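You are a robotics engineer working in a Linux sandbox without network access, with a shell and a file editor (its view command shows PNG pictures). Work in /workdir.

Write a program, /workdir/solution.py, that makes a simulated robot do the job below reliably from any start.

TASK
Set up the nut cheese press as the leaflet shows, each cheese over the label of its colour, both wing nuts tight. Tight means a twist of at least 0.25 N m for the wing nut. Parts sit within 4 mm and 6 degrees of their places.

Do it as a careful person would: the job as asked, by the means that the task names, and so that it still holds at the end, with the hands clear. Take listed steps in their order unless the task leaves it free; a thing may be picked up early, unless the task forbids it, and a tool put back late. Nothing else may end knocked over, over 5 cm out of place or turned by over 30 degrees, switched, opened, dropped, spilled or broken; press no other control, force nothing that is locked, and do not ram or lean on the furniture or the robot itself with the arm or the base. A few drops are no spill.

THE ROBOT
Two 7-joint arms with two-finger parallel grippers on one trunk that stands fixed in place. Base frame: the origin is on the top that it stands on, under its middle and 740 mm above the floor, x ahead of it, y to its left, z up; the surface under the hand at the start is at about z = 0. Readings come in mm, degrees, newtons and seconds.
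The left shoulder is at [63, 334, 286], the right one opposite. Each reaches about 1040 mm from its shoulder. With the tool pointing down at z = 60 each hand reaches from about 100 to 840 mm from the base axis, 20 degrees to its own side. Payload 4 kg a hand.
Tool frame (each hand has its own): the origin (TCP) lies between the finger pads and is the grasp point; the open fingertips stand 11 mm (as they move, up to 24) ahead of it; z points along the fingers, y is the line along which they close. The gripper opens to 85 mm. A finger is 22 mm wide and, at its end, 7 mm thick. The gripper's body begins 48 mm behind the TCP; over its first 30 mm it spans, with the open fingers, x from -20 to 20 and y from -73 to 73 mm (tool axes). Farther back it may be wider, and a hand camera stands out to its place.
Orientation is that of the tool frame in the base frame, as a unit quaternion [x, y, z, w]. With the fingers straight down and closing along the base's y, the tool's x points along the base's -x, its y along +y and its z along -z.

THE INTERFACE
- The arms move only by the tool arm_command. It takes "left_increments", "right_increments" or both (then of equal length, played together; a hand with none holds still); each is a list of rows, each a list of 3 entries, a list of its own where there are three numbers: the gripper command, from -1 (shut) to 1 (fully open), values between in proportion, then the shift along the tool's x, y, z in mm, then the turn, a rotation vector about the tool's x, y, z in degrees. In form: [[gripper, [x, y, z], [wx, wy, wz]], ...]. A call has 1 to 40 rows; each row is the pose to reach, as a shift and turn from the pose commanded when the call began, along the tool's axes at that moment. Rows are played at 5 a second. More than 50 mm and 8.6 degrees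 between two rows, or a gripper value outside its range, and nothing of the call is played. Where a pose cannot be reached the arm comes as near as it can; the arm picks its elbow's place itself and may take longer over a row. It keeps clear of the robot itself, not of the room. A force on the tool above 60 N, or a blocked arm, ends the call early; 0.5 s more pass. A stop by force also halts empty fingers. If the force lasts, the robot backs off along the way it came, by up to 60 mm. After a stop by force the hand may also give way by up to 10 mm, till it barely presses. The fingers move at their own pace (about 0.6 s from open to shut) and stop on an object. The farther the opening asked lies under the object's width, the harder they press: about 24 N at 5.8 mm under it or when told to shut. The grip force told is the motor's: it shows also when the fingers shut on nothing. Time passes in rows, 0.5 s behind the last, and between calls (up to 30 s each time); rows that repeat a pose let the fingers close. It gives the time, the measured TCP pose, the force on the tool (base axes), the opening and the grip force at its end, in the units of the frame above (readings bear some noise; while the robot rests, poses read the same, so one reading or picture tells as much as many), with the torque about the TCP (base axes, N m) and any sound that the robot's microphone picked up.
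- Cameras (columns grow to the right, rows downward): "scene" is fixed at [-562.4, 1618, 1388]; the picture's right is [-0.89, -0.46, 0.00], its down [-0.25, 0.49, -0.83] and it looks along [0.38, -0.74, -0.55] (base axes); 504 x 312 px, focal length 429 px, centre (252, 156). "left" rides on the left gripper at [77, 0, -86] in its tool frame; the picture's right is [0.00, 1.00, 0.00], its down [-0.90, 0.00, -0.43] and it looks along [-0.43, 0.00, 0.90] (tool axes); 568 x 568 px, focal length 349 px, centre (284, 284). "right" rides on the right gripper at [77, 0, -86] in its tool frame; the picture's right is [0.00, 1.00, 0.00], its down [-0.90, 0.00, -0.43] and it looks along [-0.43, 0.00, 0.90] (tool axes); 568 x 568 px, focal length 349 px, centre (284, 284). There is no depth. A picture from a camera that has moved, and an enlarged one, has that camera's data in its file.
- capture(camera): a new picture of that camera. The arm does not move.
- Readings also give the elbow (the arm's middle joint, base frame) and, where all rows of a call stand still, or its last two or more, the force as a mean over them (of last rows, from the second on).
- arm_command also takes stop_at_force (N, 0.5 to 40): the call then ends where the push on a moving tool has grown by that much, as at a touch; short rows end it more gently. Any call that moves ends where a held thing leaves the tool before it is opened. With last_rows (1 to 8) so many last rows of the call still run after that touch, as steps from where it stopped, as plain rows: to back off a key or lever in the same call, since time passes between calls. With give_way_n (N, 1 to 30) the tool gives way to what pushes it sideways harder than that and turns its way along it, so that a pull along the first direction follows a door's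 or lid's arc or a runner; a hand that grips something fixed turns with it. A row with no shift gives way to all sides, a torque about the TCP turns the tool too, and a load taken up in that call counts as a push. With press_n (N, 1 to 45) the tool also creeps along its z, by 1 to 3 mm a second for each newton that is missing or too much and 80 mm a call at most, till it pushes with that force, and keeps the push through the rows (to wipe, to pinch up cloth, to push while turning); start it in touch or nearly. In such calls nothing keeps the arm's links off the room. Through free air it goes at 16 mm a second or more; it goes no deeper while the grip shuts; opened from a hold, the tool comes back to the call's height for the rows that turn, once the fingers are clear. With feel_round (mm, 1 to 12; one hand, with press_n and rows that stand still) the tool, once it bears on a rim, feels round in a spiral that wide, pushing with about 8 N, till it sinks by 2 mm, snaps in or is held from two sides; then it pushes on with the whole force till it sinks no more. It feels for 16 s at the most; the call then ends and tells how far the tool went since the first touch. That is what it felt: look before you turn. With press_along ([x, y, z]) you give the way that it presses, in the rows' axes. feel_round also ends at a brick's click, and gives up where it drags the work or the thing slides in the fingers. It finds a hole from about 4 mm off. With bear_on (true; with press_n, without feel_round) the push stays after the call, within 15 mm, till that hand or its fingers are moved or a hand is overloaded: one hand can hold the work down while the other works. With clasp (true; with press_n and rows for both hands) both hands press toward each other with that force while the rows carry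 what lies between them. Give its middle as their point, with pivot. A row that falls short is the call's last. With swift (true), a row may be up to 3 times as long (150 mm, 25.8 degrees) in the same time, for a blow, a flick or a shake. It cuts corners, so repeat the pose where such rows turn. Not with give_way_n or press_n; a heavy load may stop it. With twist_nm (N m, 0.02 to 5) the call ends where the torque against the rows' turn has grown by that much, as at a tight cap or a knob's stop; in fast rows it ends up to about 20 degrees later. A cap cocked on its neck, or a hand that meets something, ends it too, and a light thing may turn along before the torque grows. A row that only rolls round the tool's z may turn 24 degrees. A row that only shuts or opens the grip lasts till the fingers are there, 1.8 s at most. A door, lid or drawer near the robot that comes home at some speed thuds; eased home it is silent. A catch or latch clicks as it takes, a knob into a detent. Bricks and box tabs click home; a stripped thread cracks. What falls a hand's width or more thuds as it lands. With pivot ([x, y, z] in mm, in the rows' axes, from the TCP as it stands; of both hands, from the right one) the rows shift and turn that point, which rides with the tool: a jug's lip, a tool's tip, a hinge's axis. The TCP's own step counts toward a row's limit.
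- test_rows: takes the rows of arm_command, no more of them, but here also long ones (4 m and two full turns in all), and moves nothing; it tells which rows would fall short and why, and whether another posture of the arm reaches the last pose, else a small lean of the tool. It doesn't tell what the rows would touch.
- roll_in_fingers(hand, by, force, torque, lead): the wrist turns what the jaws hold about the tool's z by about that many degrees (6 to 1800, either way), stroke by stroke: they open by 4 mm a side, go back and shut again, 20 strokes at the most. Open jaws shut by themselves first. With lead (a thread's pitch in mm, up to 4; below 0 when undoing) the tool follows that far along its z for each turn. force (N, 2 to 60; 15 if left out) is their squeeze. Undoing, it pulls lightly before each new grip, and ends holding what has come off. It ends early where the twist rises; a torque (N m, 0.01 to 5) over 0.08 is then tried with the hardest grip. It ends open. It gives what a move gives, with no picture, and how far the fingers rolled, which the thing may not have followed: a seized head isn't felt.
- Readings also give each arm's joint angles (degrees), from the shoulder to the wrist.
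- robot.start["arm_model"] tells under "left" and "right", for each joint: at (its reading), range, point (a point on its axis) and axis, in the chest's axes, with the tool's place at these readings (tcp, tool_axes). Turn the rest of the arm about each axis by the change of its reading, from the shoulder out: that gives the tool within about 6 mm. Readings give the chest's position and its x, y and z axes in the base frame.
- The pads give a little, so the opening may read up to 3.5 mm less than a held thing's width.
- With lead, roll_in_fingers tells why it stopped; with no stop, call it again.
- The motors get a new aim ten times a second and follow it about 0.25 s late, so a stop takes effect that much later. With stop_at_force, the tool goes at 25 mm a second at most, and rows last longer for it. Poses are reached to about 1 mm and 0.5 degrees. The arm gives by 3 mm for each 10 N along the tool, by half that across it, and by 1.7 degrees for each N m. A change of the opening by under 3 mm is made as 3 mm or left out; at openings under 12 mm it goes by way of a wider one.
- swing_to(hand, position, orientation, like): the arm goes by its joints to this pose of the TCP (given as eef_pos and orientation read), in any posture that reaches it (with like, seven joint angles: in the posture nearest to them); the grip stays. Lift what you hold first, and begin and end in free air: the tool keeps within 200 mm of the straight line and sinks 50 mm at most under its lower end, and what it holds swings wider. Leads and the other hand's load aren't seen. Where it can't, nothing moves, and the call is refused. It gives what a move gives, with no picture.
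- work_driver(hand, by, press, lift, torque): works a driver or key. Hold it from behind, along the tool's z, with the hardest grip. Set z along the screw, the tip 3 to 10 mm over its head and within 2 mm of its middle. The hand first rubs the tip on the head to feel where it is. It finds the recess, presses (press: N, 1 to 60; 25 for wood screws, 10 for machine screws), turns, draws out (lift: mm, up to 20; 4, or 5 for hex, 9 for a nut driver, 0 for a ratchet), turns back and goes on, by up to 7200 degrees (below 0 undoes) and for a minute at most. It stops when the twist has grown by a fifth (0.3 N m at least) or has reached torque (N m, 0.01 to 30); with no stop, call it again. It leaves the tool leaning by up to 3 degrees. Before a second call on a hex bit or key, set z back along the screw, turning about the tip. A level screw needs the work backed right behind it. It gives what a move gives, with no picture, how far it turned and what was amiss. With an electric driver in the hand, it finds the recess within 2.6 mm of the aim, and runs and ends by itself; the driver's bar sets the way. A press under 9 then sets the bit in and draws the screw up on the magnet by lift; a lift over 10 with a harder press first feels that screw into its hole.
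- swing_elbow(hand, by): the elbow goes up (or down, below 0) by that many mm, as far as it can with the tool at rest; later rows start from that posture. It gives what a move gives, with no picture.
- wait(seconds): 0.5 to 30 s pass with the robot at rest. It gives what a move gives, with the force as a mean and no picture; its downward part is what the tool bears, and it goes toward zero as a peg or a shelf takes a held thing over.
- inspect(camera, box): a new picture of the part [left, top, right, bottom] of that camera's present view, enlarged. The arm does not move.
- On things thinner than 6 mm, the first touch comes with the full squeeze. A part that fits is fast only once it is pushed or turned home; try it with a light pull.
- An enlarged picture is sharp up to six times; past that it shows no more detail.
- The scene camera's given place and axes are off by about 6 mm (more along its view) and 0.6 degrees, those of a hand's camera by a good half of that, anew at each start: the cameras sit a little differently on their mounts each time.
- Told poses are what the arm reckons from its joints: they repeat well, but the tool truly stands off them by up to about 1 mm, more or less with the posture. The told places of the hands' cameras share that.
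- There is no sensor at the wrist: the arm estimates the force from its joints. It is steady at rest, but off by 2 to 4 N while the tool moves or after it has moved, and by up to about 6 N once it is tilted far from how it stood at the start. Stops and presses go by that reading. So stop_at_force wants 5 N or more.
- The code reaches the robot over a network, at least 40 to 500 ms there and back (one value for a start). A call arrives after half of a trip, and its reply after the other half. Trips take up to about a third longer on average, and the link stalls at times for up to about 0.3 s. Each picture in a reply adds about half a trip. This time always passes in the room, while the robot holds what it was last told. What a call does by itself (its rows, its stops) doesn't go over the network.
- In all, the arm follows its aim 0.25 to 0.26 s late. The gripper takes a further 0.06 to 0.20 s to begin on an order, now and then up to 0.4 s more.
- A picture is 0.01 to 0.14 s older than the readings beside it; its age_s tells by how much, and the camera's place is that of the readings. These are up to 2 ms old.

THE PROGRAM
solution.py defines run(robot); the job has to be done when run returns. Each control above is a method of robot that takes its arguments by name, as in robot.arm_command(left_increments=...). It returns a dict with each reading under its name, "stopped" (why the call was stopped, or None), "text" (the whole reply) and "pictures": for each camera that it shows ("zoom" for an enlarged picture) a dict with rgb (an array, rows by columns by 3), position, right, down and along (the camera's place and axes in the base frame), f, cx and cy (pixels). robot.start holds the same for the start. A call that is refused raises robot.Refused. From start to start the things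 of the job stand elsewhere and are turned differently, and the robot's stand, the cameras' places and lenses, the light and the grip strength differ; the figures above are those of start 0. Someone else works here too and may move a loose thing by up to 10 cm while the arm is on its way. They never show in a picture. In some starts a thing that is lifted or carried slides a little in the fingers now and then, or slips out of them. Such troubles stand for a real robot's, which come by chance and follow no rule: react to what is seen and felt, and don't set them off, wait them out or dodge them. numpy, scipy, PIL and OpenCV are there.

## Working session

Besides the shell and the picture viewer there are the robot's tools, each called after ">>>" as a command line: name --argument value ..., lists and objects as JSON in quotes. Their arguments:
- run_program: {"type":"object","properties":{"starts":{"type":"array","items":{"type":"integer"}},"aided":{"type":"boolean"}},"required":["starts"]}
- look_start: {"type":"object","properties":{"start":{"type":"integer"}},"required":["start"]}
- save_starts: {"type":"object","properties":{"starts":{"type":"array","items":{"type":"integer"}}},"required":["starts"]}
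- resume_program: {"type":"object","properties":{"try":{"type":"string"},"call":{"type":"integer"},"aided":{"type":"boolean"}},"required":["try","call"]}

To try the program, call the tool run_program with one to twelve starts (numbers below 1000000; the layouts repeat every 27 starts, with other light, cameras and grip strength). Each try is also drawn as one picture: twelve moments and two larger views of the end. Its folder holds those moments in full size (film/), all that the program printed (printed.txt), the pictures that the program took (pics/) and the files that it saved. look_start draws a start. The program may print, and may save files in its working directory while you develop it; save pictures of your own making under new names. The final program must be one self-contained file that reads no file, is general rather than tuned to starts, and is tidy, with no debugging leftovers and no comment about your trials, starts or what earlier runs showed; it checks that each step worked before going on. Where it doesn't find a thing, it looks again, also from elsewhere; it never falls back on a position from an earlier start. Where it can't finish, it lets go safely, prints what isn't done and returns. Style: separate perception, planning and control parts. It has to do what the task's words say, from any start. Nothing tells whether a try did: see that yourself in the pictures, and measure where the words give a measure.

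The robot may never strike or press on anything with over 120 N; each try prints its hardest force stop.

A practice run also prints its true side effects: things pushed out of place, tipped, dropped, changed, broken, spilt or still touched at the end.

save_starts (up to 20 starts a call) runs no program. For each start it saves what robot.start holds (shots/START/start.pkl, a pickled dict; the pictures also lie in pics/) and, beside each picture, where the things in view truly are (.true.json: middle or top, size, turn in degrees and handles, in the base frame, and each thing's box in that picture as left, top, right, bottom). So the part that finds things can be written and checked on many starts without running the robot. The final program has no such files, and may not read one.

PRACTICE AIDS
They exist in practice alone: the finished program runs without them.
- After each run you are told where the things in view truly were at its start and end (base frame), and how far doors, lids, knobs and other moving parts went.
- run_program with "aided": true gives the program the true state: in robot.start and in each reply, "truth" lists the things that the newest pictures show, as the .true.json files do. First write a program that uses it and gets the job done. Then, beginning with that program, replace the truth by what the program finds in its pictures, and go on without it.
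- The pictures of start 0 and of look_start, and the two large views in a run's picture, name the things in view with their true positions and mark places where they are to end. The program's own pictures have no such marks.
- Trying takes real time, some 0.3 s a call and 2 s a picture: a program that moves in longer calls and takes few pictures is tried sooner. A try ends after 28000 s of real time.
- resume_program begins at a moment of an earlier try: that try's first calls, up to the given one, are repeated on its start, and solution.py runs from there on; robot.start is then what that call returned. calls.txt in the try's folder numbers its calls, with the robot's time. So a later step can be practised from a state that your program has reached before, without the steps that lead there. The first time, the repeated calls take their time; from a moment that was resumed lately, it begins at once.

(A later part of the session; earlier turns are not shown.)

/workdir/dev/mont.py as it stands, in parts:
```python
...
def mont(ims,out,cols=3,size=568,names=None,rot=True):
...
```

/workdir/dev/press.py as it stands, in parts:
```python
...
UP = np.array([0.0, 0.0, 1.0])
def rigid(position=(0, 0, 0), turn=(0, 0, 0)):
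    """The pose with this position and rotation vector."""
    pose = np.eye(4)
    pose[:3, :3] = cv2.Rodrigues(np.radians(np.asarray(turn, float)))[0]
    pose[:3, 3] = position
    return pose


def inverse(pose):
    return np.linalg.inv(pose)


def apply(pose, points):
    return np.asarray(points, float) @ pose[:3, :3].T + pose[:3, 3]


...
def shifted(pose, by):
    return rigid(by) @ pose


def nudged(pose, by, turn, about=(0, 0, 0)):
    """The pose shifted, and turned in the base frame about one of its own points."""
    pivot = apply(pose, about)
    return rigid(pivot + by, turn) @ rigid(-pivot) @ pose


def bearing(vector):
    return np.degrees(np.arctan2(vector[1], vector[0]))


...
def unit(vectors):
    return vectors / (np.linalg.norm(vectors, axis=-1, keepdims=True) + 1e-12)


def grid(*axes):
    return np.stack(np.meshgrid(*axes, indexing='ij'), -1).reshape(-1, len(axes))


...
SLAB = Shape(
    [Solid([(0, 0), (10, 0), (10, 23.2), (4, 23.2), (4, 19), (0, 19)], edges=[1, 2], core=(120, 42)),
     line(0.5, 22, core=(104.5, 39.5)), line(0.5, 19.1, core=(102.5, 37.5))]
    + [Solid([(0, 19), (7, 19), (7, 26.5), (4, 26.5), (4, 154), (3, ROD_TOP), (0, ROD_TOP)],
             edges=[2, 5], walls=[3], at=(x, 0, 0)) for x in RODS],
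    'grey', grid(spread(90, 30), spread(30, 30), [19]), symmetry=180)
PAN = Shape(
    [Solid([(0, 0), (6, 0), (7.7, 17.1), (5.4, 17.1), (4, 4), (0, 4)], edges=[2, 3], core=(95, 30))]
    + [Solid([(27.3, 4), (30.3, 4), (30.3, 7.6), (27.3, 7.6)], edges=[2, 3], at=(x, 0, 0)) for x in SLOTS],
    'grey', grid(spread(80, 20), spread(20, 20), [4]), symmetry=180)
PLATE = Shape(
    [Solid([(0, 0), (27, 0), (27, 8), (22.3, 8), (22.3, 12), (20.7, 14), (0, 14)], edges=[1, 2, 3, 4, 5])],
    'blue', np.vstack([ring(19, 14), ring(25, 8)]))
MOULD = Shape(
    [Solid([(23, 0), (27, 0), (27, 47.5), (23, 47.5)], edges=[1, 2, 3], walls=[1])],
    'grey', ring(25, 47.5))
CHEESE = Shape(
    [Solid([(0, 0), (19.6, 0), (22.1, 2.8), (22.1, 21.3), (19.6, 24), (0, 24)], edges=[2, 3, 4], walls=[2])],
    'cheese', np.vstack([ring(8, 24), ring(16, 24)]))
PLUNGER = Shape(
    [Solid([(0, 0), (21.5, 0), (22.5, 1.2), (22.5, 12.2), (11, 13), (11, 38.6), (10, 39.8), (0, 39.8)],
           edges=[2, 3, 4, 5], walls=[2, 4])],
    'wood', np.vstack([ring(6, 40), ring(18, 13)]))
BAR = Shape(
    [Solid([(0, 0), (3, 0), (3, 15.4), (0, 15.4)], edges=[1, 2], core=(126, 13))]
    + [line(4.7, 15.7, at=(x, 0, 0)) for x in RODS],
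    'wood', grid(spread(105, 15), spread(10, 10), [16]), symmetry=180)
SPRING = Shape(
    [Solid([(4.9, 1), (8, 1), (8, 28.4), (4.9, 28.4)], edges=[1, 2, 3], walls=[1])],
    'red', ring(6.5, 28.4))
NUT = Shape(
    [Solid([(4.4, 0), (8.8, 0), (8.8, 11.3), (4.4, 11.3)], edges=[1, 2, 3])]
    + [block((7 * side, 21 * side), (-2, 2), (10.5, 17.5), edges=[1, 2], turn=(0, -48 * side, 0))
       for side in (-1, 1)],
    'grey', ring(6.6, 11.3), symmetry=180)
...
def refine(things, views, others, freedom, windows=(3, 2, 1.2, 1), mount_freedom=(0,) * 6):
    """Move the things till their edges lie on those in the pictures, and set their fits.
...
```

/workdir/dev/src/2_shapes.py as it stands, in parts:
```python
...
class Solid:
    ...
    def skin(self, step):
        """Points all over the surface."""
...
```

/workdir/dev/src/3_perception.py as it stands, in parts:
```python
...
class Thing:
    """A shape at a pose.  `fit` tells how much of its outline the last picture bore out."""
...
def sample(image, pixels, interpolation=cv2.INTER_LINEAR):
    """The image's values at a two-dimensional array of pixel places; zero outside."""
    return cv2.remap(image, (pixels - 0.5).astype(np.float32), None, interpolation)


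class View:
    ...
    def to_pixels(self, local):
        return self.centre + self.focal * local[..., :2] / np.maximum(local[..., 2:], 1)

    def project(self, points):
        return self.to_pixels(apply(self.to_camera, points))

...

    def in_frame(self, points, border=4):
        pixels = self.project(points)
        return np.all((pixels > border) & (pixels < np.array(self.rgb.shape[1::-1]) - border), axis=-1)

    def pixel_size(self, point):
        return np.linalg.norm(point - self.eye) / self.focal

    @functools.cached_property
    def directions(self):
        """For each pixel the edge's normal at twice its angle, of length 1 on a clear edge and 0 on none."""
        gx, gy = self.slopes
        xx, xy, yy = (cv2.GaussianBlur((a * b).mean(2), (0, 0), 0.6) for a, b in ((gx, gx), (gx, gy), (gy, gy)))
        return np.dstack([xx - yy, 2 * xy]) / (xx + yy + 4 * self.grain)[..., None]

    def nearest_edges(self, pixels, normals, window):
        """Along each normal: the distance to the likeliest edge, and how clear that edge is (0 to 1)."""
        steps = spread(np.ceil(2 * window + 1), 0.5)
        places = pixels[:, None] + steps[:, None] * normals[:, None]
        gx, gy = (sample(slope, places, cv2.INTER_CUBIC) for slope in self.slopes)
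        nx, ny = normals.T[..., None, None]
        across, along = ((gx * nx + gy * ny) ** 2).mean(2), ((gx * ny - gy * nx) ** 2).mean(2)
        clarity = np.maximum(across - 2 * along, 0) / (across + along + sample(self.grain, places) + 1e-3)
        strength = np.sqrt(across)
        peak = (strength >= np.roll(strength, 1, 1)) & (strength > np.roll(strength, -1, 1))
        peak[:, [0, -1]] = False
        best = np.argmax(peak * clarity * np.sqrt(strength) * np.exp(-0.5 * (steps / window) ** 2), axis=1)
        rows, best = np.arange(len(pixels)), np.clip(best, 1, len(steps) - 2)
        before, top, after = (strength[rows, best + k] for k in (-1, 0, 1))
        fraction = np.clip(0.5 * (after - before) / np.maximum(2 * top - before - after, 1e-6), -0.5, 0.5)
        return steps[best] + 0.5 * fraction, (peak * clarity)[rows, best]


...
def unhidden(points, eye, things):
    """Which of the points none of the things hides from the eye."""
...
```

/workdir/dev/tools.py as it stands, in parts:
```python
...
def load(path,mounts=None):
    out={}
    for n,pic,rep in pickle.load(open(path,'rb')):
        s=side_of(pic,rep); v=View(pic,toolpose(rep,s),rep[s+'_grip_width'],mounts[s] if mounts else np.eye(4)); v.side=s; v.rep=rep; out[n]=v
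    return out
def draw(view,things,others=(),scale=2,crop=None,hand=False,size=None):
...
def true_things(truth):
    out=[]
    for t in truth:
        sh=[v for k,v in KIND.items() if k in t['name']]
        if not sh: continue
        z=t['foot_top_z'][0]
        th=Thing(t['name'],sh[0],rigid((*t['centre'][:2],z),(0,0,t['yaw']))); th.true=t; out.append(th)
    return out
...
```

```bash
cd /workdir; cat dev/base.py; cat dev/mont.py; cat solution.py | head -150; ls runs; ls runs/008_start0 runs/008_start0/pics | head -80
```

```text
import numpy as np, pickle
from scipy.spatial.transform import Rotation as Rot
DOWN = Rot.from_quat([0,1,0,0])
def down(yaw=0, pitch=0, roll=0):
    return Rot.from_euler('z',yaw,degrees=True)*Rot.from_euler('y',pitch,degrees=True)*Rot.from_euler('x',roll,degrees=True)*DOWN
def tip(w): return 11+np.sqrt(57.15**2-(w/2-5)**2)-43.1
class Arm:
    def __init__(s, robot, side):
        s.r=robot; s.side=side; s.sync(robot.start); s.w=robot.start[side+'_grip_width']
        if robot.start[side+'_gripper_force']>3: s.w=0
    def sync(s, rep):
        s.p=np.array(rep[s.side+'_eef_pos'],float); s.R=Rot.from_quat(rep[s.side+'_orientation']); s.last=rep
        s.width=rep[s.side+'_grip_width']; s.gf=rep[s.side+'_gripper_force']; s.F=np.array(rep[s.side+'_force']); s.T=np.array(rep[s.side+'_ft_torque'])
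        s.q=rep[s.side+'_joint angles']
    def g(s): return float(np.clip(s.w/42.5-1,-1,1))
    def send(s,rows,tag='',**kw):
        rep=s.r.arm_command(**{s.side+'_increments':rows},**kw); s.sync(rep)
        e=(s.R*DOWN.inv()).as_euler('xyz',degrees=True)
        print(f"{rep['time_s']:.1f} {s.side[0]} {tag} p={s.p} e={e.round(1)} w={s.width} gf={s.gf} F={s.F} T={s.T} q={np.round(s.q).astype(int).tolist()} {rep['stopped'] or ''}")
        extra=[l for l in rep['text'].split('\n') if not l.startswith(('time','left','right','chest'))]
        if extra: print('    ',extra)
        return rep
    def go(s,p,R=None,w=None,step=40,hold=1,tag='go',**kw):
        R=s.R if R is None else R
        if w is not None: s.w=w
        d=s.R.inv().apply(np.array(p,float)-s.p); v=(s.R.inv()*R).as_rotvec(degrees=True)
        n=int(max(1,np.ceil(np.linalg.norm(d)/step),np.ceil(np.linalg.norm(v)/8)))
        rows=[[s.g(),list(map(float,d*k/n)),list(map(float,v*k/n))] for k in range(1,n+1)]
        return s.send(rows+[rows[-1]]*hold,tag,**kw)
    def at(s,p,R=None,w=None,step=40):
        R=s.R if R is None else R
        s.go(p,R,w,step)
        for i in range(3):
            if np.linalg.norm(s.p-p)<.25 and (s.R.inv()*R).magnitude()<.0035: break
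            s.go(p,R,tag='fix')
    def grip(s,w,n=3):
        s.w=w; return s.send([[s.g(),[0,0,0],[0,0,0]]]*n,'grip')
    def up(s,z,step=30): return s.go([s.p[0],s.p[1],z],step=step,tag='up')
CAM=np.array([77.,0,-86]); LOOK=np.array([-0.429,0,0.9033])
def aim(target, dist, R):
    return np.array(target,float)-R.apply(CAM+LOOK*dist)
def proj(pic,P):
    d=np.array(P,float)-pic['position']; z=d@pic['along']
    return np.stack([pic['cx']+pic['f']*(d@pic['right'])/z, pic['cy']+pic['f']*(d@pic['down'])/z],-1)
LOG=[]
def snap(robot,arm,name,zooms=()):
    r=robot.capture(camera=arm.side); pic=r['pictures'][arm.side]
    LOG.append((name,pic,arm.last))
    for nm,P,rad in zooms:
        u=proj(pic,P); h=max(48,pic['f']*rad/((np.array(P)-pic['position'])@pic['along']))
        u=np.clip(u,h,568-h)
        z=robot.inspect(camera=arm.side,box=[int(u[0]-h),int(u[1]-h),int(u[0]-h)+int(2*h),int(u[1]-h)+int(2*h)])
        LOG.append((name+'_'+nm,z['pictures']['zoom'],arm.last))
    pickle.dump(LOG,open('log.pkl','wb'))
import pickle,sys
from PIL import Image, ImageDraw
def mont(ims,out,cols=3,size=568,names=None,rot=True):
    rows=(len(ims)+cols-1)//cols
    W=Image.new('RGB',(cols*size,rows*size))
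    for i,a in enumerate(ims):
        im=a if isinstance(a,Image.Image) else Image.fromarray(a)
        if rot: im=im.rotate(180)
        if im.size[0]!=size: im=im.resize((size,int(size*im.size[1]/im.size[0])),Image.LANCZOS)
        im=im.copy()
        if names: ImageDraw.Draw(im).text((4,4),str(names[i]),fill=(255,255,0))
        W.paste(im,((i%cols)*size,(i//cols)*size))
    W.save(out)
import numpy as np, pickle, time
from scipy.spatial.transform import Rotation as Rot
DOWN = Rot.from_quat([0,1,0,0])
def down(yaw=0, pitch=0): return Rot.from_euler('z',yaw,degrees=True)*Rot.from_euler('y',pitch,degrees=True)*DOWN
LOG=[]; TR=[]
class Arm:
    def __init__(s, robot, side):
        s.r=robot; s.side=side; s.sync(robot.start); s.w=85; s.cp=s.p.copy(); s.cR=down(0); s.yaw=0; s.pitch=0
    def sync(s, rep):
        s.p=np.array(rep[s.side+'_eef_pos'],float); s.R=Rot.from_quat(rep[s.side+'_orientation']); s.last=rep
    def note(s,tag,rep):
        s.sync(rep)
        TR.append(dict(tag=tag,side=s.side,t=rep['time_s'],c=s.cp.copy(),e=s.p-s.cp,r=(s.R*s.cR.inv()).as_rotvec(degrees=True),q=rep[s.side+'_joint angles'],elbow=rep[s.side+'_elbow'],stop=rep['stopped'],yaw=s.yaw,pitch=s.pitch,w=rep[s.side+'_grip_width'],gf=rep[s.side+'_gripper_force'],F=rep[s.side+'_force'],text=rep['text']))
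    def go(s,p,yaw=None,pitch=None,w=None,step=45,tag='go',turn=8.3,**kw):
        yaw=s.yaw if yaw is None else yaw; pitch=s.pitch if pitch is None else pitch; p=np.array(p,float)
        if w is not None: s.w=w
        n=int(max(1,np.ceil(np.linalg.norm(p-s.cp)/step),np.ceil(np.hypot(yaw-s.yaw,pitch-s.pitch)/turn)))
        rows=[]
        for k in range(1,n+1):
            f=k/n; R=down(s.yaw+f*(yaw-s.yaw),s.pitch+f*(pitch-s.pitch))
            rows.append([s.w/42.5-1,s.cR.inv().apply((p-s.cp)*f).tolist(),(s.cR.inv()*R).as_rotvec(degrees=True).tolist()])
        rep=s.r.arm_command(**{s.side+'_increments':rows},**kw)
        s.cp=p; s.cR=down(yaw,pitch); s.yaw=yaw; s.pitch=pitch; s.note(tag,rep)
    def elbow(s): s.note('elbow',s.r.swing_elbow(hand=s.side,by=200))
    def snap(s,name):
        r=s.r.capture(camera=s.side); LOG.append((name,r['pictures'][s.side],{k:v for k,v in r.items() if k!='pictures'}))
    def view(s,name,at,z,yaw,pitch=10):
        R=down(yaw,pitch); d=R.apply([-np.sin(.19),0,np.cos(.19)]); c=R.apply([77,0,-86])
        cam=np.array([at[0],at[1],20])-d*((z+c[2]-20)/-d[2])
        s.go(cam-c,yaw,pitch,tag=name); s.snap(name)
def run(robot):
    L=Arm(robot,'left'); R=Arm(robot,'right')
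    tr=robot.start['truth']
    def at(n,k=0): return np.array([t for t in tr if n in t['name']][k]['centre'])
    L.view('mid',(400,-10),280,0); L.go([270,-20,200],0,-10); L.snap('label')
    L.view('l0',(360,280),280,90); L.view('l1',(340,300),200,180); L.view('l2',(370,260),190,260); L.elbow()
    pan=at('pan'); L.go([pan[0],pan[1],100],270,0); L.snap('pan')
    p=at('plate',1); L.go([p[0],p[1],95],225,0,w=58); L.elbow(); L.snap('plate')
    p=at('mould',1); L.go([p[0],p[1],120],180,-12,w=66); L.snap('mould')
    L.go([360,300,200],180,0)
    s=at('slab'); 
    L.go([s[0],s[1],200],135,0,w=45); L.elbow(); L.snap('slabL')
    for z in (110,80,72,66,60,54): L.go([s[0],s[1],z],tag='desc')
    for d in ((.6,0),(0,.6),(-.6,0)):
        L.go([s[0],s[1],80],tag='up'); L.go([s[0]+d[0],s[1]+d[1],66],tag='desc'); L.go([s[0]+d[0],s[1]+d[1],54],tag='slow',step=4,stop_at_force=6)
    for k in range(1,5): L.go([s[0]+.3*k,s[1],54],tag='tiny')
    L.go([s[0],s[1],260]); L.go([360,330,280],135,0)
    R.view('r0',(390,-340),280,90); R.view('r1',(400,-350),280,180); R.view('r2',(340,-320),190,260); R.elbow(); R.view('r3',(360,-300),190,140)
    p=at('paprika'); R.go([p[0],p[1],100],180,-12,w=58); R.snap('cheese')
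    R.go([p[0],p[1],40],step=5,stop_at_force=6,tag='slow')
    for w in (42.4,50,42,50,41.5,50,0,58): R.go(R.cp,w=w,tag='grip')
    R.go([p[0],p[1],120])
    p=at('plunger',1); R.go([p[0],p[1],115],135,0,w=40); R.snap('plunger')
    R.go([p[0]+70,p[1]+50,105],135,0,w=34); R.snap('spring')
    R.go([p[0]+70,p[1]-17,100],90,0); R.snap('nut')
    p=at('bar'); R.go([p[0],p[1],170],90,0,w=60); R.snap('bar0'); R.view('bar1',p,190,180)
    R.go([400,-250,260],135,0); R.go([s[0],s[1]-100,240]); R.snap('rod')
    rep=robot.swing_to(hand='right',position=[400,-350,280],orientation=down(270).as_quat().tolist(),like=[0,20,0,100,0,60,90]); R.cp=np.array([400.,-350,280]); R.cR=down(270); R.yaw=270; R.note('swing',rep)
    R.go([400,-350,280],70,0,tag='fastroll',turn=14)
    pickle.dump(LOG,open('log.pkl','wb')); pickle.dump(TR,open('tr.pkl','wb'))
002_start1
004_start1
005_start15
006_start15
007_start14
007_start15
008_start0
008_start10
008_start11
008_start12
008_start2
008_start3
008_start4
008_start5
008_start6
008_start7
008_start8
008_start9
runs/008_start0:
calls.txt
film
film.png
log.pkl
pics
printed.txt
solution.py
tr.pkl

runs/008_start0/pics:
000_left.json
000_left.png
000_right.json
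000_right.png
000_scene.json
000_scene.png
002_left.json
002_left.png
004_left.json
004_left.png
007_left.json
007_left.png
009_left.json
009_left.png
012_left.json
012_left.png
015_left.json
015_left.png
019_left.json
019_left.png
021_left.json
021_left.png
026_left.json
026_left.png
055_right.json
055_right.png
057_right.json
057_right.png
060_right.json
060_right.png
064_right.json
064_right.png
066_right.json
066_right.png
081_right.json
081_right.png
084_right.json
084_right.png
086_right.json
086_right.png
089_right.json
089_right.png
091_right.json
091_right.png
095_right.json
095_right.png
```

View /workdir/start0/pics/000_scene.png

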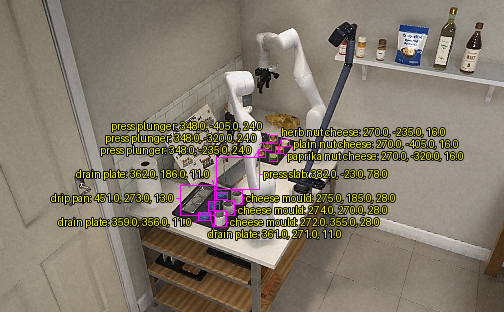

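```bash
cd /workdir; cat > /tmp/m.py <<'E'
import sys; sys.path.insert(0,'/workdir/dev')
from tools import *
V=load('runs/008_start%s/log.pkl'%sys.argv[1])
ns=sys.argv[2].split(',')
mont([V[n].rgb.astype(np.uint8) for n in ns],'/tmp/m.png',cols=4,size=440,names=ns)
E
python /tmp/m.py 3 mid,label,l0,l1,l2,pan,plate,mould,r0,r1,r2,r3
```

```text
(no output)
```

View /tmp/m.png

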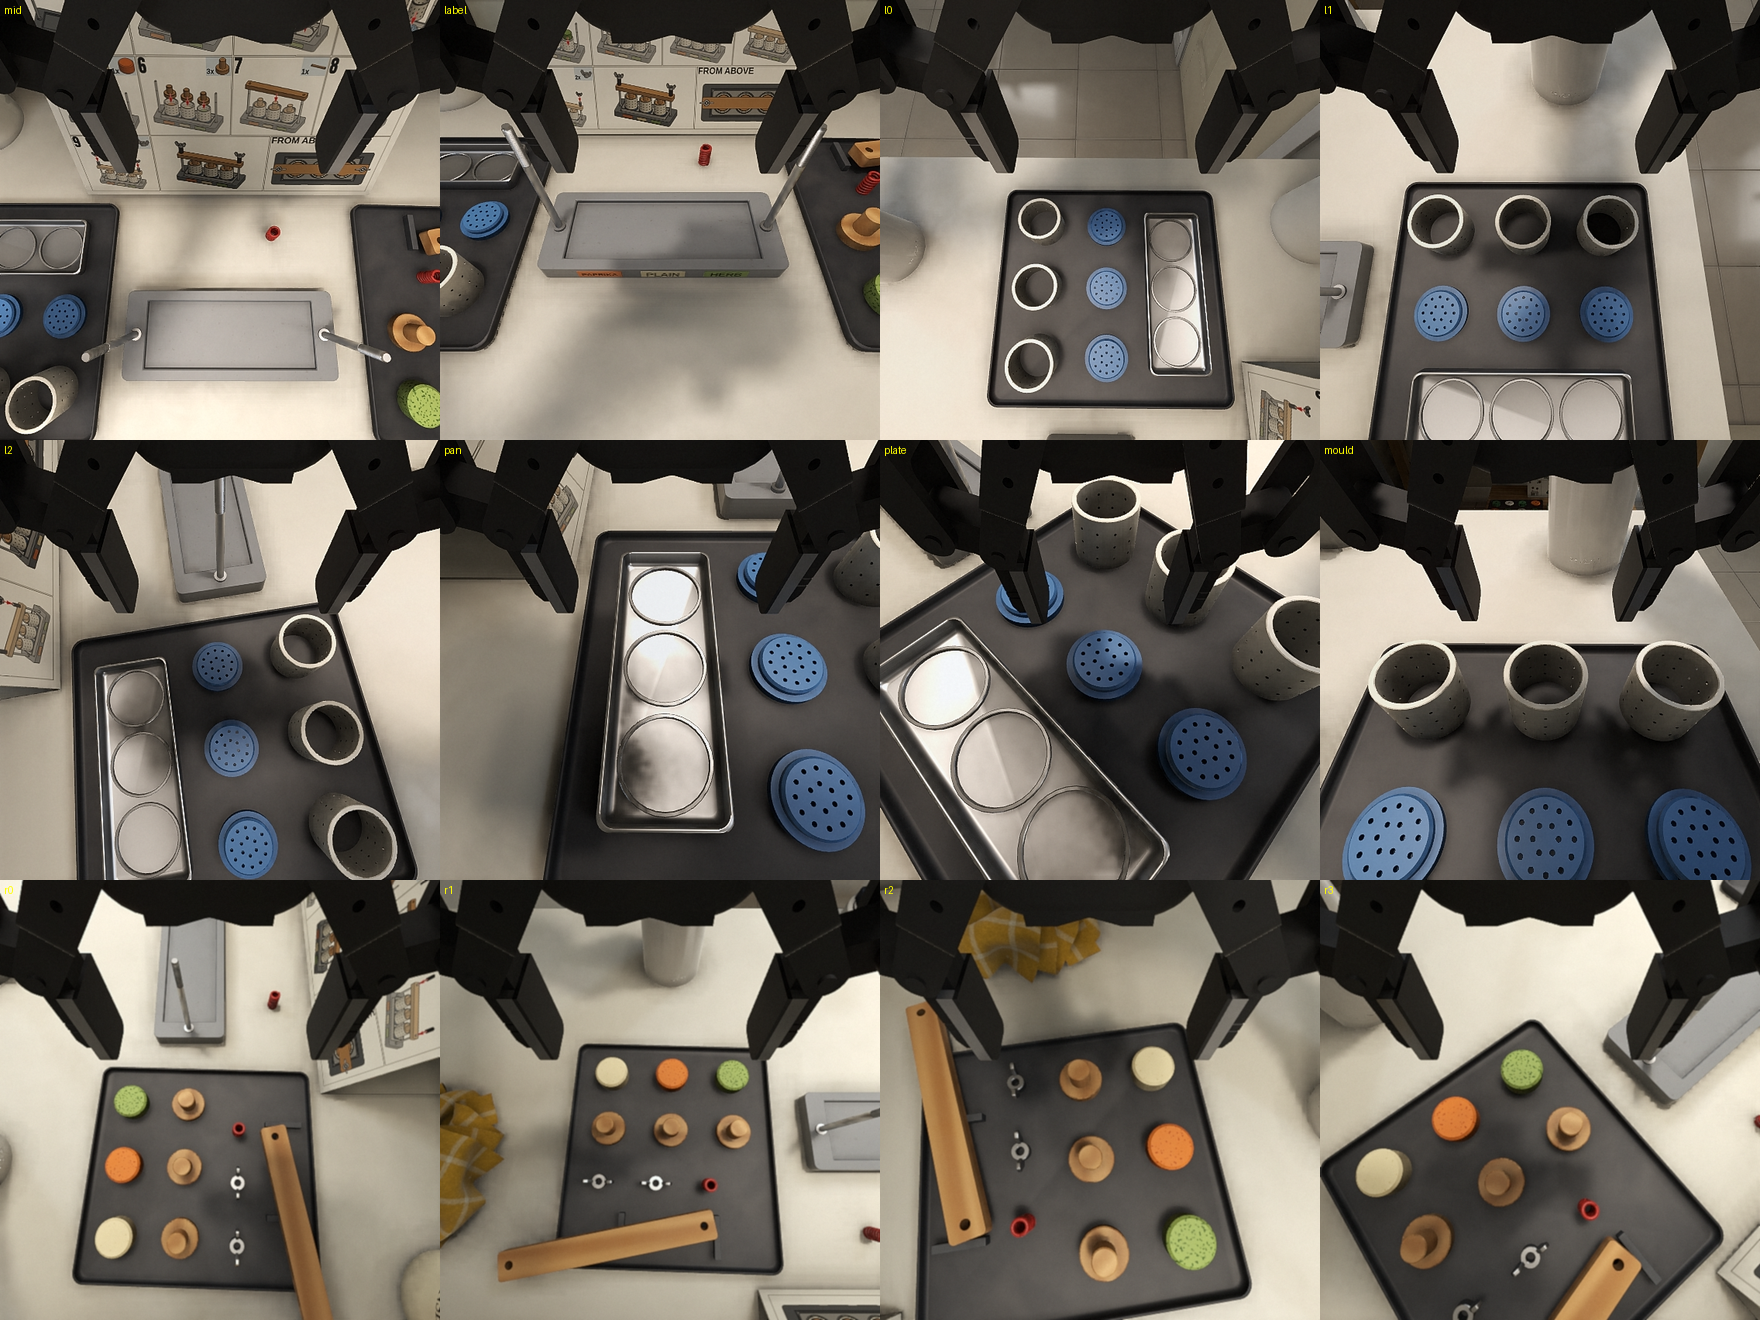

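```bash
cd /workdir; python - <<'E'
import re
p='dev/src/3_perception.py'
s=open(p).read()
old=s[s.index('    @functools.cached_property\n    def directions'):s.index('    def nearest_edges')]
new='''    @functools.cached_property
    def clear(self):
        """A mask of the pixels that the hand does not cover."""
        mask = np.ones(self.rgb.shape[:2], np.float32)
        for solid in self.hand.shape.solids:
            local = apply(self.to_camera @ self.hand.pose, solid.skin(6.0))
            local = local[local[:, 2] > 20]
            if len(local) > 2:
                cv2.fillConvexPoly(mask, cv2.convexHull(self.to_pixels(local).astype(np.int32)), 0)
        return cv2.erode(mask, np.ones((9, 9), np.uint8))

    @functools.cached_property
    def tints(self):
        """For each pixel log(red / green) and log(green / blue), with the picture's colour cast taken out."""
        smooth = cv2.GaussianBlur(self.rgb, (0, 0), 1.0)
        tints = -np.diff(np.log(smooth + 6), axis=2)
        plain = (self.clear > 0) & (smooth.min(2) > 30) & (smooth.max(2) < 245) & (np.abs(tints).max(2) < 0.3)
        return tints - np.median(tints[plain], axis=0) if plain.any() else tints

'''
s=s.replace(old,new)
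open(p,'w').write(s)
open('dev/src/4_search.py','w').write('''

TINTS = {'grey': [(-0.02, -0.02)], 'blue': [(-0.36, -0.35)], 'wood': [(0.24, 0.35)], 'red': [(0.8, 0.05)],
         'cheese': [(-0.13, 0.47), (0.01, 0.13), (0.45, 0.6)]}


def likeness(tints, colour):
    """How near the tints lie to the named colour, from 0 to 1."""
    return np.max([np.exp(-0.5 * ((tints - tint) ** 2).sum(-1) / (0.09 + 0.22 * np.hypot(*tint)) ** 2)
                   for tint in TINTS[colour]], axis=0)


def overhead(views, xs, ys, height, colour):
    """The views laid on a level plane and summed up, as four maps: the two parts of the edge normal
    at twice its angle, the likeness to the colour, and how many views show the spot."""
    plane = grid(xs, ys, [height]).reshape(len(xs), len(ys), 3)
    maps = np.zeros((4, len(xs), len(ys)), np.float32)
    for view in views:
        pixels = view.project(plane)
        blur = max(0.6, 0.5 * (xs[1] - xs[0]) * view.focal / (view.eye[2] - height))
        rgb = sample(cv2.GaussianBlur(view.rgb, (0, 0), blur), pixels)
        gx, gy = (cv2.Sobel(rgb, -1, 1 - dy, dy, scale=1 / 8) for dy in (1, 0))
        xx, xy, yy = (np.einsum('ijk,ijk->ij', a, b) / 3 for a, b in ((gx, gx), (gx, gy), (gy, gy)))
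        norm = xx + yy + (2 + 0.025 * rgb[..., 1]) ** 2
        shown = cv2.erode(sample(view.clear, pixels), np.ones((3, 3), np.uint8))
        maps += shown * np.array([(xx - yy) / norm, 2 * xy / norm, likeness(sample(view.tints, pixels), colour),
                                  np.ones_like(norm)])
    return maps


def thinned(points, count):
    return points[np.unique(np.linspace(0, len(points) - 1, count).astype(int))]


def search(shape, views, area, rests, count):
    """The likeliest poses of the shape over the area, a pair of corners; it lies in one of the `rests`."""
    cell = np.clip(shape.radius / 20, 1.25, 4)
    rim = int(np.linalg.norm(shape.skin, axis=1).max() / cell) + 2
    xs, ys = (np.arange(low - rim * cell, high + rim * cell, cell) for low, high in np.transpose(area))
    maps = functools.lru_cache(None)(lambda level: overhead(views, xs, ys, level * 2 * cell, shape.colour))

    def maps_at(point):
        i, j = rim + np.round(point[:2] / cell).astype(int)
        return maps(round(point[2] / 2 / cell))[:, i:i + len(xs) - 2 * rim, j:j + len(ys) - 2 * rim]

    def score(pose, edges):
        match, cover = 0, 0.4 * len(edges)
        for point, tangent in zip(apply(pose, edges[:, :3]), edges[:, 3:] @ pose[:3, :3].T):
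            cos, sin, _, shown = maps_at(point)
            angle = np.radians(2 * bearing(tangent))
            match, cover = match - np.float32(np.cos(angle)) * cos - np.float32(np.sin(angle)) * sin, cover + shown
        alike, shown = sum(maps_at(point)[2:] for point in apply(pose, thinned(shape.paint, 10)))
        return match / cover * (0.15 + alike / (shown + 2))

    poses, best, which = [], 0, 0
    for rest in rests:
        above = rest[:3, 3] + 1000 * UP
        points, tangents = shape.edges(apply(inverse(rest), above))
        seen = unhidden(apply(rest, points), above, [Thing('', shape, rest)])
        edges = thinned(np.hstack([points, tangents])[seen], 48)
        period = shape.symmetry if abs(rest[2, 2]) > 0.9 else 360
        for yaw in np.arange(0, period or 1, np.degrees(1.5 * cell / shape.radius)):
            poses.append(rigid(turn=yaw * UP) @ rest)
            scores = score(poses[-1], edges)
            best, which = np.maximum(best, scores), np.where(scores > best, len(poses) - 1, which)
    found = []
    for _ in range(count):
        i, j = np.unravel_index(np.argmax(best), best.shape)
        if best[i, j] > 0.08:
            found.append(shifted(poses[which[i, j]], (xs[rim + i], ys[rim + j], 0)))
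            found[-1] = (found[-1], best[i, j])
        cv2.circle(best, (int(j), int(i)), int(14 / cell), 0, -1)
    return found
''')
E
cat > /tmp/t5.py <<'E'
import sys,time; sys.path.insert(0,'/workdir/dev')
from tools import *
AREA={'l':[(190,-180),(580,500)],'r':[(190,-540),(600,-100)]}
for s in map(int,sys.argv[1].split(',')):
    V=load(f'runs/008_start{s}/log.pkl')
    T=true_things(V['l0'].rep['truth'])+true_things(V['r0'].rep['truth'])+true_things(V['mid'].rep['truth'])
    for nm,sh,n,vs,a,zs in (('slab',SLAB,1,'mid label l2','l',[0]),('pan',PAN,1,'l0 l1 l2','l',[4]),('plate',PLATE,3,'l0 l1 l2','l',[2]),('mould',MOULD,3,'l0 l1 l2','l',[2]),
         ('cheese',CHEESE,3,'r0 r1 r2','r',[2]),('plunger',PLUNGER,3,'r0 r1 r2','r',[2]),('spring',SPRING,2,'r0 r1 r2','r',[2]),('nut',NUT,2,'r0 r1 r2','r',[2]),('bar',BAR,1,'r0 r1 r2','r',[4,12,20])):
        t0=time.time(); F=search(sh,[V[v] for v in vs.split()],AREA[a],[rigid((0,0,z)) for z in zs],n+2); dt=time.time()-t0
        tr=[t for t in T if t.shape is sh]
        print(s,nm,'%.1fs'%dt,' '.join('%.2f(%s)'%(sc,'%.0f'%min(np.linalg.norm(p[:2,3]-t.pose[:2,3]) for t in tr) if tr else p[:2,3].round()) for p,sc in F))
E
python /tmp/t5.py 0,3,5
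```

```text
0 slab 0.6s 0.43(303) 0.41(303) 0.40(4)
0 pan 0.3s 0.51(3) 0.38(9) 0.33(275)
0 plate 0.2s 0.43(4) 0.40(5) 0.38(5) 0.15(12) 0.13(12)
0 mould 0.1s 0.66(4) 0.66(4) 0.64(4) 0.42(170) 0.37(162)
0 cheese 0.4s 0.66(3) 0.58(2) 0.54(4) 0.34(78) 0.28(12)
0 plunger 0.2s 0.50(3) 0.46(3) 0.42(3) 0.16(11) 0.16(12)
0 spring 0.1s 0.22(185) 0.14(16) 0.14(2)
0 nut 0.5s 0.30([ 266. -182.]) 0.29([ 228. -235.]) 0.28([ 295. -184.]) 0.28([ 226. -210.])
0 bar 0.3s 0.46(6) 0.39(19) 0.37(7)
3 slab 0.6s 0.39(300) 0.37(9) 0.35(309)
3 pan 0.3s 0.47(1) 0.38(13) 0.36(14)
3 plate 0.2s 0.41(3) 0.39(3) 0.37(3) 0.11(11) 0.10(16)
3 mould 0.1s 0.63(2) 0.61(5) 0.57(3) 0.43(171) 0.39(171)
3 cheese 0.4s 0.80(1) 0.74(1) 0.73(2) 0.39(80) 0.32(80)
3 plunger 0.1s 0.58(1) 0.58(2) 0.53(2) 0.20(126) 0.19(80)
3 spring 0.1s 0.39(2) 0.16(25) 0.08(69)
3 nut 0.5s 0.33([ 226. -242.]) 0.31([ 464. -209.]) 0.30([ 225. -286.]) 0.30([ 326. -205.])
3 bar 0.3s 0.67(4) 0.50(11) 0.45(18)
5 slab 0.6s 0.42(10) 0.39(323) 0.38(24)
5 pan 0.3s 0.44(2) 0.37(11) 0.32(274)
5 plate 0.2s 0.50(4) 0.48(4) 0.47(5) 0.15(11) 0.15(10)
5 mould 0.1s 0.59(3) 0.56(3) 0.52(3) 0.45(171) 0.39(167)
5 cheese 0.4s 0.81(0) 0.76(1) 0.72(1) 0.44(79) 0.37(79)
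5 plunger 0.1s 0.65(0) 0.63(1) 0.60(0) 0.27(139) 0.25(138)
5 spring 0.1s 0.46(211) 0.11(25) 0.09(279)
5 nut 0.5s 0.46([ 409. -426.]) 0.38([ 412. -352.]) 0.29([ 222. -258.]) 0.28([ 228. -234.])
5 bar 0.3s 0.75(1) 0.53(13) 0.50(15)
```

```bash
cd /workdir; python - <<'E'
p='dev/src/4_search.py'
s=open(p).read()
old=s[s.index('    def score(pose, edges):'):s.index('        alike, shown = sum')]
new='''    def score(pose, edges):
        flat = unit(edges[:, 3:] @ pose[:2, :3].T)
        weights = 1 / ((flat @ flat.T) ** 2).sum(1)     # so that each direction counts the same
        match, cover = 0, 0.4 * weights.sum()
        for point, (x, y), weight in zip(apply(pose, edges[:, :3]), flat.tolist(), weights.tolist()):
            cos, sin, _, shown = maps_at(point)
            match, cover = match + weight * (y * y - x * x) * cos - weight * 2 * x * y * sin, cover + weight * shown
'''
s=s.replace(old,new).replace("cover = 0, 0.4 * weights.sum()","cover = 0, 0.4 * float(weights.sum())")
open(p,'w').write(s)
E
cat > /tmp/t5.py <<'E'
import sys,time; sys.path.insert(0,'/workdir/dev')
from tools import *
M=pickle.load(open('/tmp/mounts.pkl','rb'))
AREA={'l':[(190,-180),(580,500)],'r':[(190,-540),(600,-100)]}
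for s in map(int,sys.argv[1].split(',')):
    V=load(f'runs/008_start{s}/log.pkl',M[s])
    T=true_things(V['l0'].rep['truth'])+true_things(V['r0'].rep['truth'])+true_things(V['mid'].rep['truth'])
    for nm,sh,n,vs,a,zs in (('slab',SLAB,1,'mid label l2','l',[0]),('pan',PAN,1,'l0 l1 l2','l',[4]),('plate',PLATE,3,'l0 l1 l2','l',[2]),('mould',MOULD,3,'l0 l1 l2','l',[2]),
         ('cheese',CHEESE,3,'r0 r1 r2','r',[2]),('plunger',PLUNGER,3,'r0 r1 r2','r',[2]),('spring',SPRING,2,'r0 r1 r2','r',[2]),('nut',NUT,2,'r0 r1 r2','r',[2]),('bar',BAR,1,'r0 r1 r2','r',[4,12,20])):
        if nm not in sys.argv[2]: continue
        vs=[V[v] for v in vs.split()]
        t0=time.time(); F=search(sh,vs,AREA[a],[rigid((0,0,z)) for z in zs],n+3); dt=time.time()-t0
        tr=[t for t in T if t.shape is sh]; o=[]
        for p,sc in F:
            t=Thing('',sh,p); refine([t],vs,[],[3,3,2,0,0,3*bool(sh.symmetry)],(4,3,2,1.5,1,1))
            o.append('%.2f/%.2f(%s)'%(sc,t.fit,'%.0f'%min(np.linalg.norm(t.pose[:2,3]-u.pose[:2,3]) for u in tr) if tr else t.pose[:3,3].round()))
        print(s,nm,'%.1fs'%dt,' '.join(o))
E
for k in slab spring nut; do python /tmp/t5.py 0,2,3,4,5,6,7,8,9,10,11,12 $k; done
```

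```text
0 slab 0.6s 
2 slab 0.6s 
3 slab 0.6s 
4 slab 0.6s 
5 slab 0.6s 
6 slab 0.6s 
7 slab 0.6s 
8 slab 0.6s 
9 slab 0.6s 
10 slab 0.6s 
11 slab 0.6s 
12 slab 0.6s 
0 spring 0.4s 0.61/0.79(186) 0.40/0.76(1) 0.21/0.31(20) 0.10/0.63(250)
2 spring 0.3s 0.61/0.80(53) 0.56/0.83(2) 0.11/0.70(122) 0.08/0.24(14) 0.08/0.26(66)
3 spring 0.3s 0.60/0.77(0) 0.18/0.27(21) 0.10/0.63(69)
4 spring 0.3s 0.64/0.79(2) 0.10/0.68(68) 0.10/0.24(10)
5 spring 0.4s 0.55/0.70(211) 0.10/0.29(22) 0.09/0.56(278)
6 spring 0.4s 0.60/0.80(389) 0.11/0.66(457)
7 spring 0.4s 0.59/0.80(181) 0.51/0.77(1) 0.20/0.30(19) 0.11/0.66(244)
8 spring 0.4s 0.63/0.83(1) 0.12/0.81(69) 0.10/0.25(12) 0.09/0.69(140)
9 spring 0.4s 0.58/0.79(222) 0.10/0.59(289)
10 spring 0.4s 0.59/0.80(1) 0.10/0.64(69)
11 spring 0.4s 0.63/0.81(308) 0.11/0.64(377)
12 spring 0.4s 0.60/0.79(1) 0.10/0.65(67)
0 nut 0.8s 0.42/0.59([ 419. -412.    2.]) 0.41/0.61([ 418. -338.    2.]) 0.21/0.26([ 373. -143.    2.]) 0.21/0.22([ 555. -196.    1.]) 0.19/0.24([ 476. -378.    2.])
2 nut 0.8s 0.46/0.57([ 419. -412.    1.]) 0.42/0.61([ 419. -337.    1.]) 0.19/0.17([ 559. -194.    2.]) 0.19/0.16([ 420. -430.    2.]) 0.19/0.12([ 237. -394.    2.])
3 nut 0.8s 0.44/0.52([ 412. -429.    3.]) 0.41/0.59([ 414. -355.    3.]) 0.22/0.27([ 350. -142.    2.]) 0.21/0.23([ 557. -184.    2.]) 0.20/0.14([ 420. -340.    2.])
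4 nut 0.8s 0.45/0.60([ 417. -415.    2.]) 0.40/0.64([ 418. -341.    2.]) 0.20/0.23([ 483. -382.    3.]) 0.20/0.17([ 556. -196.    1.]) 0.20/0.15([ 424. -328.    2.])
5 nut 0.8s 0.48/0.54([ 410. -427.    1.]) 0.48/0.58([ 413. -352.    1.]) 0.18/0.28([ 562. -226.    2.]) 0.17/0.28([ 349. -142.    2.]) 0.17/0.27([ 309. -153.    2.])
6 nut 0.8s 0.43/0.59([ 419. -413.    3.]) 0.40/0.61([ 419. -339.    2.]) 0.21/0.28([ 360. -140.    2.]) 0.19/0.26([ 316. -147.    2.]) 0.19/0.22([ 338. -150.    2.])
7 nut 0.8s 0.44/0.60([ 418. -412.    3.]) 0.39/0.63([ 418. -337.    3.]) 0.23/0.17([ 558. -195.    2.]) 0.20/0.25([ 307. -151.    2.]) 0.19/0.28([ 350. -140.    2.])
8 nut 0.8s 0.49/0.62([ 413. -414.    2.]) 0.33/0.64([ 412. -339.    2.]) 0.22/0.13([ 548. -144.    2.]) 0.22/0.12([ 550. -125.    2.]) 0.21/0.23([ 556. -182.    2.])
9 nut 0.8s 0.40/0.57([ 417. -413.    1.]) 0.34/0.62([ 416. -339.    1.]) 0.20/0.28([ 351. -135.    2.]) 0.20/0.15([ 421. -323.    1.]) 0.19/0.14([ 237. -398.    2.])
10 nut 0.7s 0.45/0.61([ 418. -414.    1.]) 0.43/0.66([ 418. -339.    1.]) 0.26/0.29([ 558. -180.    3.]) 0.19/0.28([ 380. -156.    2.]) 0.18/0.17([ 558. -197.    2.])
11 nut 0.7s 0.37/0.62([ 418. -412.    2.]) 0.33/0.63([ 418. -338.    2.]) 0.21/0.20([ 558. -196.    2.]) 0.21/0.14([ 563. -152.    2.]) 0.20/0.29([ 476. -378.    1.])
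12 nut 0.7s 0.42/0.58([ 417. -412.    3.]) 0.38/0.64([ 417. -337.    3.]) 0.19/0.18([ 557. -195.    2.]) 0.19/0.28([ 368. -133.    1.]) 0.18/0.11([ 244. -182.    3.])/workdir/dev/press.py:491: RuntimeWarning: divide by zero encountered in divide
  weights = 1 / ((flat @ flat.T) ** 2).sum(1)     # so that each direction counts the same
/workdir/dev/press.py:495: RuntimeWarning: invalid value encountered in multiply
  match, cover = match + weight * (y * y - x * x) * cos - weight * 2 * x * y * sin, cover + weight * shown
```

```bash
cd /workdir; python - <<'E'
p='dev/src/4_search.py'
s=open(p).read()
s=s.replace("seen = unhidden(apply(rest, points), above, [Thing('', shape, rest)])","seen = unhidden(apply(rest, points), above, [Thing('', shape, rest)]) & (np.abs(tangents @ rest[2, :3]) < 0.9)")
open(p,'w').write(s)
E
python /tmp/t5.py 0,2,3,4,5,6,7,8,9,10,11,12 slab
cat > /tmp/t6.py <<'E'
import sys,time; sys.path.insert(0,'/workdir/dev')
from tools import *
M=pickle.load(open('/tmp/mounts.pkl','rb'))
ims=[]
for s in (0,2,3,4,5,6,7,8,9,10,11,12):
    V=load(f'runs/008_start{s}/log.pkl',M[s]); vs=[V[v] for v in 'r0 r1 r2 r3'.split()]
    tr=[t for t in V['r0'].rep['truth'] if 'bar' in t['name']][0]
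    t0=time.time(); F=search(BAR,vs,[(190,-540),(600,-100)],[rigid((0,0,z)) for z in (4,12,20)],1); o=[]
    for p,sc in F:
        for roll in (-20,0,20):
            t=Thing('',BAR,nudged(p,0,p[:3,0]*roll,BAR.middle)); refine([t],vs,[],[5,5,6,8,8,4],(8,6,4,3,2)); refine([t],vs,[],[3,3,3,5,5,2],(3,2,1.5,1,1)); o.append(t)
    print(s,'%.1f'%(time.time()-t0),tr['centre'],tr['yaw'],tr['foot_top_z'],{k:v for k,v in tr.items() if 'tilt' in k or 'lean' in k})
    for t in o: print('     %.2f'%t.fit,t.middle,Rot.from_matrix(t.pose[:3,:3]).as_euler('ZYX',degrees=True))
    t=max(o,key=lambda t:t.fit); ims.append(draw(V['r1'],[t],crop=(t.middle,170),size=440))
mont(ims,'/tmp/m.png',cols=4,size=440)
E
python /tmp/t6.py
```

```text
0 slab 0.5s 0.46/0.38(306) 0.44/0.71(0) 0.40/0.29(308) 0.39/0.27(289)
2 slab 0.4s 0.51/0.79(1) 0.45/0.38(6) 0.40/0.40(320) 0.40/0.49(25)
3 slab 0.4s 0.47/0.74(1) 0.42/0.40(321) 0.39/0.45(24) 0.37/0.26(305)
4 slab 0.5s 0.46/0.51(1) 0.40/0.35(320) 0.37/0.27(301) 0.35/0.27(13)
5 slab 0.4s 0.51/0.47(0) 0.40/0.27(301) 0.39/0.38(324) 0.38/0.30(325)
6 slab 0.5s 0.47/0.72(1) 0.38/0.36(332) 0.38/0.44(25) 0.35/0.28(330)
7 slab 0.5s 0.43/0.76(1) 0.42/0.34(329) 0.38/0.45(26) 0.37/0.34(8)
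8 slab 0.4s 0.45/0.72(1) 0.43/0.35(328) 0.36/0.26(327) 0.36/0.41(21)
9 slab 0.4s 0.48/0.74(0) 0.37/0.36(303) 0.35/0.28(284) 0.35/0.43(28)
10 slab 0.5s 0.47/0.80(0) 0.40/0.34(12) 0.40/0.37(352) 0.38/0.28(333)
11 slab 0.4s 0.51/0.80(1) 0.41/0.49(25) 0.39/0.25(11) 0.37/0.27(313)
12 slab 0.5s 0.46/0.75(1) 0.39/0.37(328) 0.38/0.25(329) 0.37/0.44(25)
0 0.8 [536.0, -415.0, 14.0] 90.0 [0.0, 28.0] {'tilt': 26}
     0.62 [ 534.06 -416.11   20.38] [ 90.65  -1.22 -24.24]
     0.57 [ 534.24 -416.22   20.17] [ 90.67  -1.28 -24.95]
     0.84 [ 536.8  -415.23   13.09] [90.12 -0.28 24.13]
2 0.9 [480.0, -320.0, 24.0] -90.0 [16.0, 32.0] {'tilt': 0}
     0.84 [ 483.64 -319.41   23.24] [ 90.25  -0.79 -21.28]
     0.84 [ 483.63 -319.38   23.26] [ 90.23  -0.75 -21.23]
     0.81 [ 482.92 -319.54   23.3 ] [ 90.28  -0.96 -14.81]
3 0.8 [483.0, -410.0, 24.0] 101.0 [11.0, 37.0] {'tilt': 2}
     0.88 [ 483.69 -410.58   22.95] [100.92  -2.27  -1.5 ]
     0.85 [ 483.79 -410.57   22.72] [100.89  -2.19  -1.55]
     0.85 [ 483.79 -410.57   22.73] [100.89  -2.19  -1.53]
4 0.8 [507.0, -454.0, 21.0] -110.0 [13.0, 29.0] {'tilt': 0}
     0.90 [ 508.36 -454.02   21.41] [69.91  0.18 -0.91]
     0.90 [ 508.36 -454.02   21.4 ] [69.91  0.18 -0.92]
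     0.90 [ 508.36 -454.02   21.4 ] [69.91  0.18 -0.92]
5 0.8 [475.0, -337.0, 24.0] -92.0 [16.0, 32.0] {'tilt': 0}
     0.84 [ 475.28 -336.63   22.11] [87.99 -0.44 -1.26]
     0.84 [ 475.28 -336.63   22.11] [87.99 -0.45 -1.25]
     0.84 [ 475.28 -336.63   22.11] [87.99 -0.45 -1.25]
6 0.9 [459.0, -353.0, 24.0] -90.0 [16.0, 32.0] {'tilt': 0}
     0.87 [ 460.   -353.77   23.29] [90.26  0.26 -1.26]
     0.88 [ 459.99 -353.78   23.3 ] [90.27  0.24 -1.19]
     0.88 [ 459.99 -353.79   23.31] [90.27  0.24 -1.16]
7 0.8 [480.0, -320.0, 24.0] -90.0 [16.0, 32.0] {'tilt': 0}
     0.72 [ 482.27 -319.4    23.93] [ 90.02  -0.03 -21.24]
     0.68 [ 482.24 -319.4    23.94] [ 90.02  -0.01 -20.94]
     0.90 [ 479.9  -319.54   23.74] [90.03 -0.18 -0.89]
8 0.9 [475.0, -321.0, 24.0] -90.0 [16.0, 32.0] {'tilt': 0}
     0.92 [ 475.6  -321.24   22.95] [ 90.5   -0.78 -10.39]
     0.91 [ 476.04 -321.26   23.02] [ 90.51  -0.86 -14.15]
     0.91 [ 476.   -321.26   23.02] [ 90.52  -0.87 -13.79]
9 0.8 [507.0, -380.0, 24.0] 69.0 [3.0, 44.0] {'tilt': 11}
     0.40 [ 511.67 -374.48   13.35] [ 66.56   8.2  -30.48]
     0.82 [ 506.64 -379.42   21.58] [68.92  4.05  8.9 ]
     0.82 [ 506.66 -379.4    21.56] [68.91  4.06  8.9 ]
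10 0.9 [480.0, -320.0, 24.0] -90.0 [16.0, 32.0] {'tilt': 0}
     0.92 [ 480.15 -321.53   23.13] [90.08 -0.49 -0.54]
     0.92 [ 480.15 -321.53   23.13] [90.08 -0.49 -0.54]
     0.92 [ 480.15 -321.53   23.13] [90.08 -0.49 -0.54]
11 0.8 [517.0, -382.0, 22.0] 73.0 [4.0, 40.0] {'tilt': 11}
     0.47 [ 517.45 -381.35   18.67] [ 72.98   3.8  -30.65]
     0.91 [ 516.96 -382.23   20.85] [73.25  2.92  9.9 ]
     0.91 [ 516.96 -382.23   20.85] [73.25  2.92  9.9 ]
12 0.9 [480.0, -320.0, 24.0] -90.0 [16.0, 32.0] {'tilt': 0}
     0.87 [ 479.1  -319.08   23.19] [90.1   0.34 -0.37]
     0.87 [ 479.09 -319.08   23.19] [90.1   0.35 -0.33]
     0.87 [ 479.09 -319.08   23.19] [90.1   0.35 -0.33]
```

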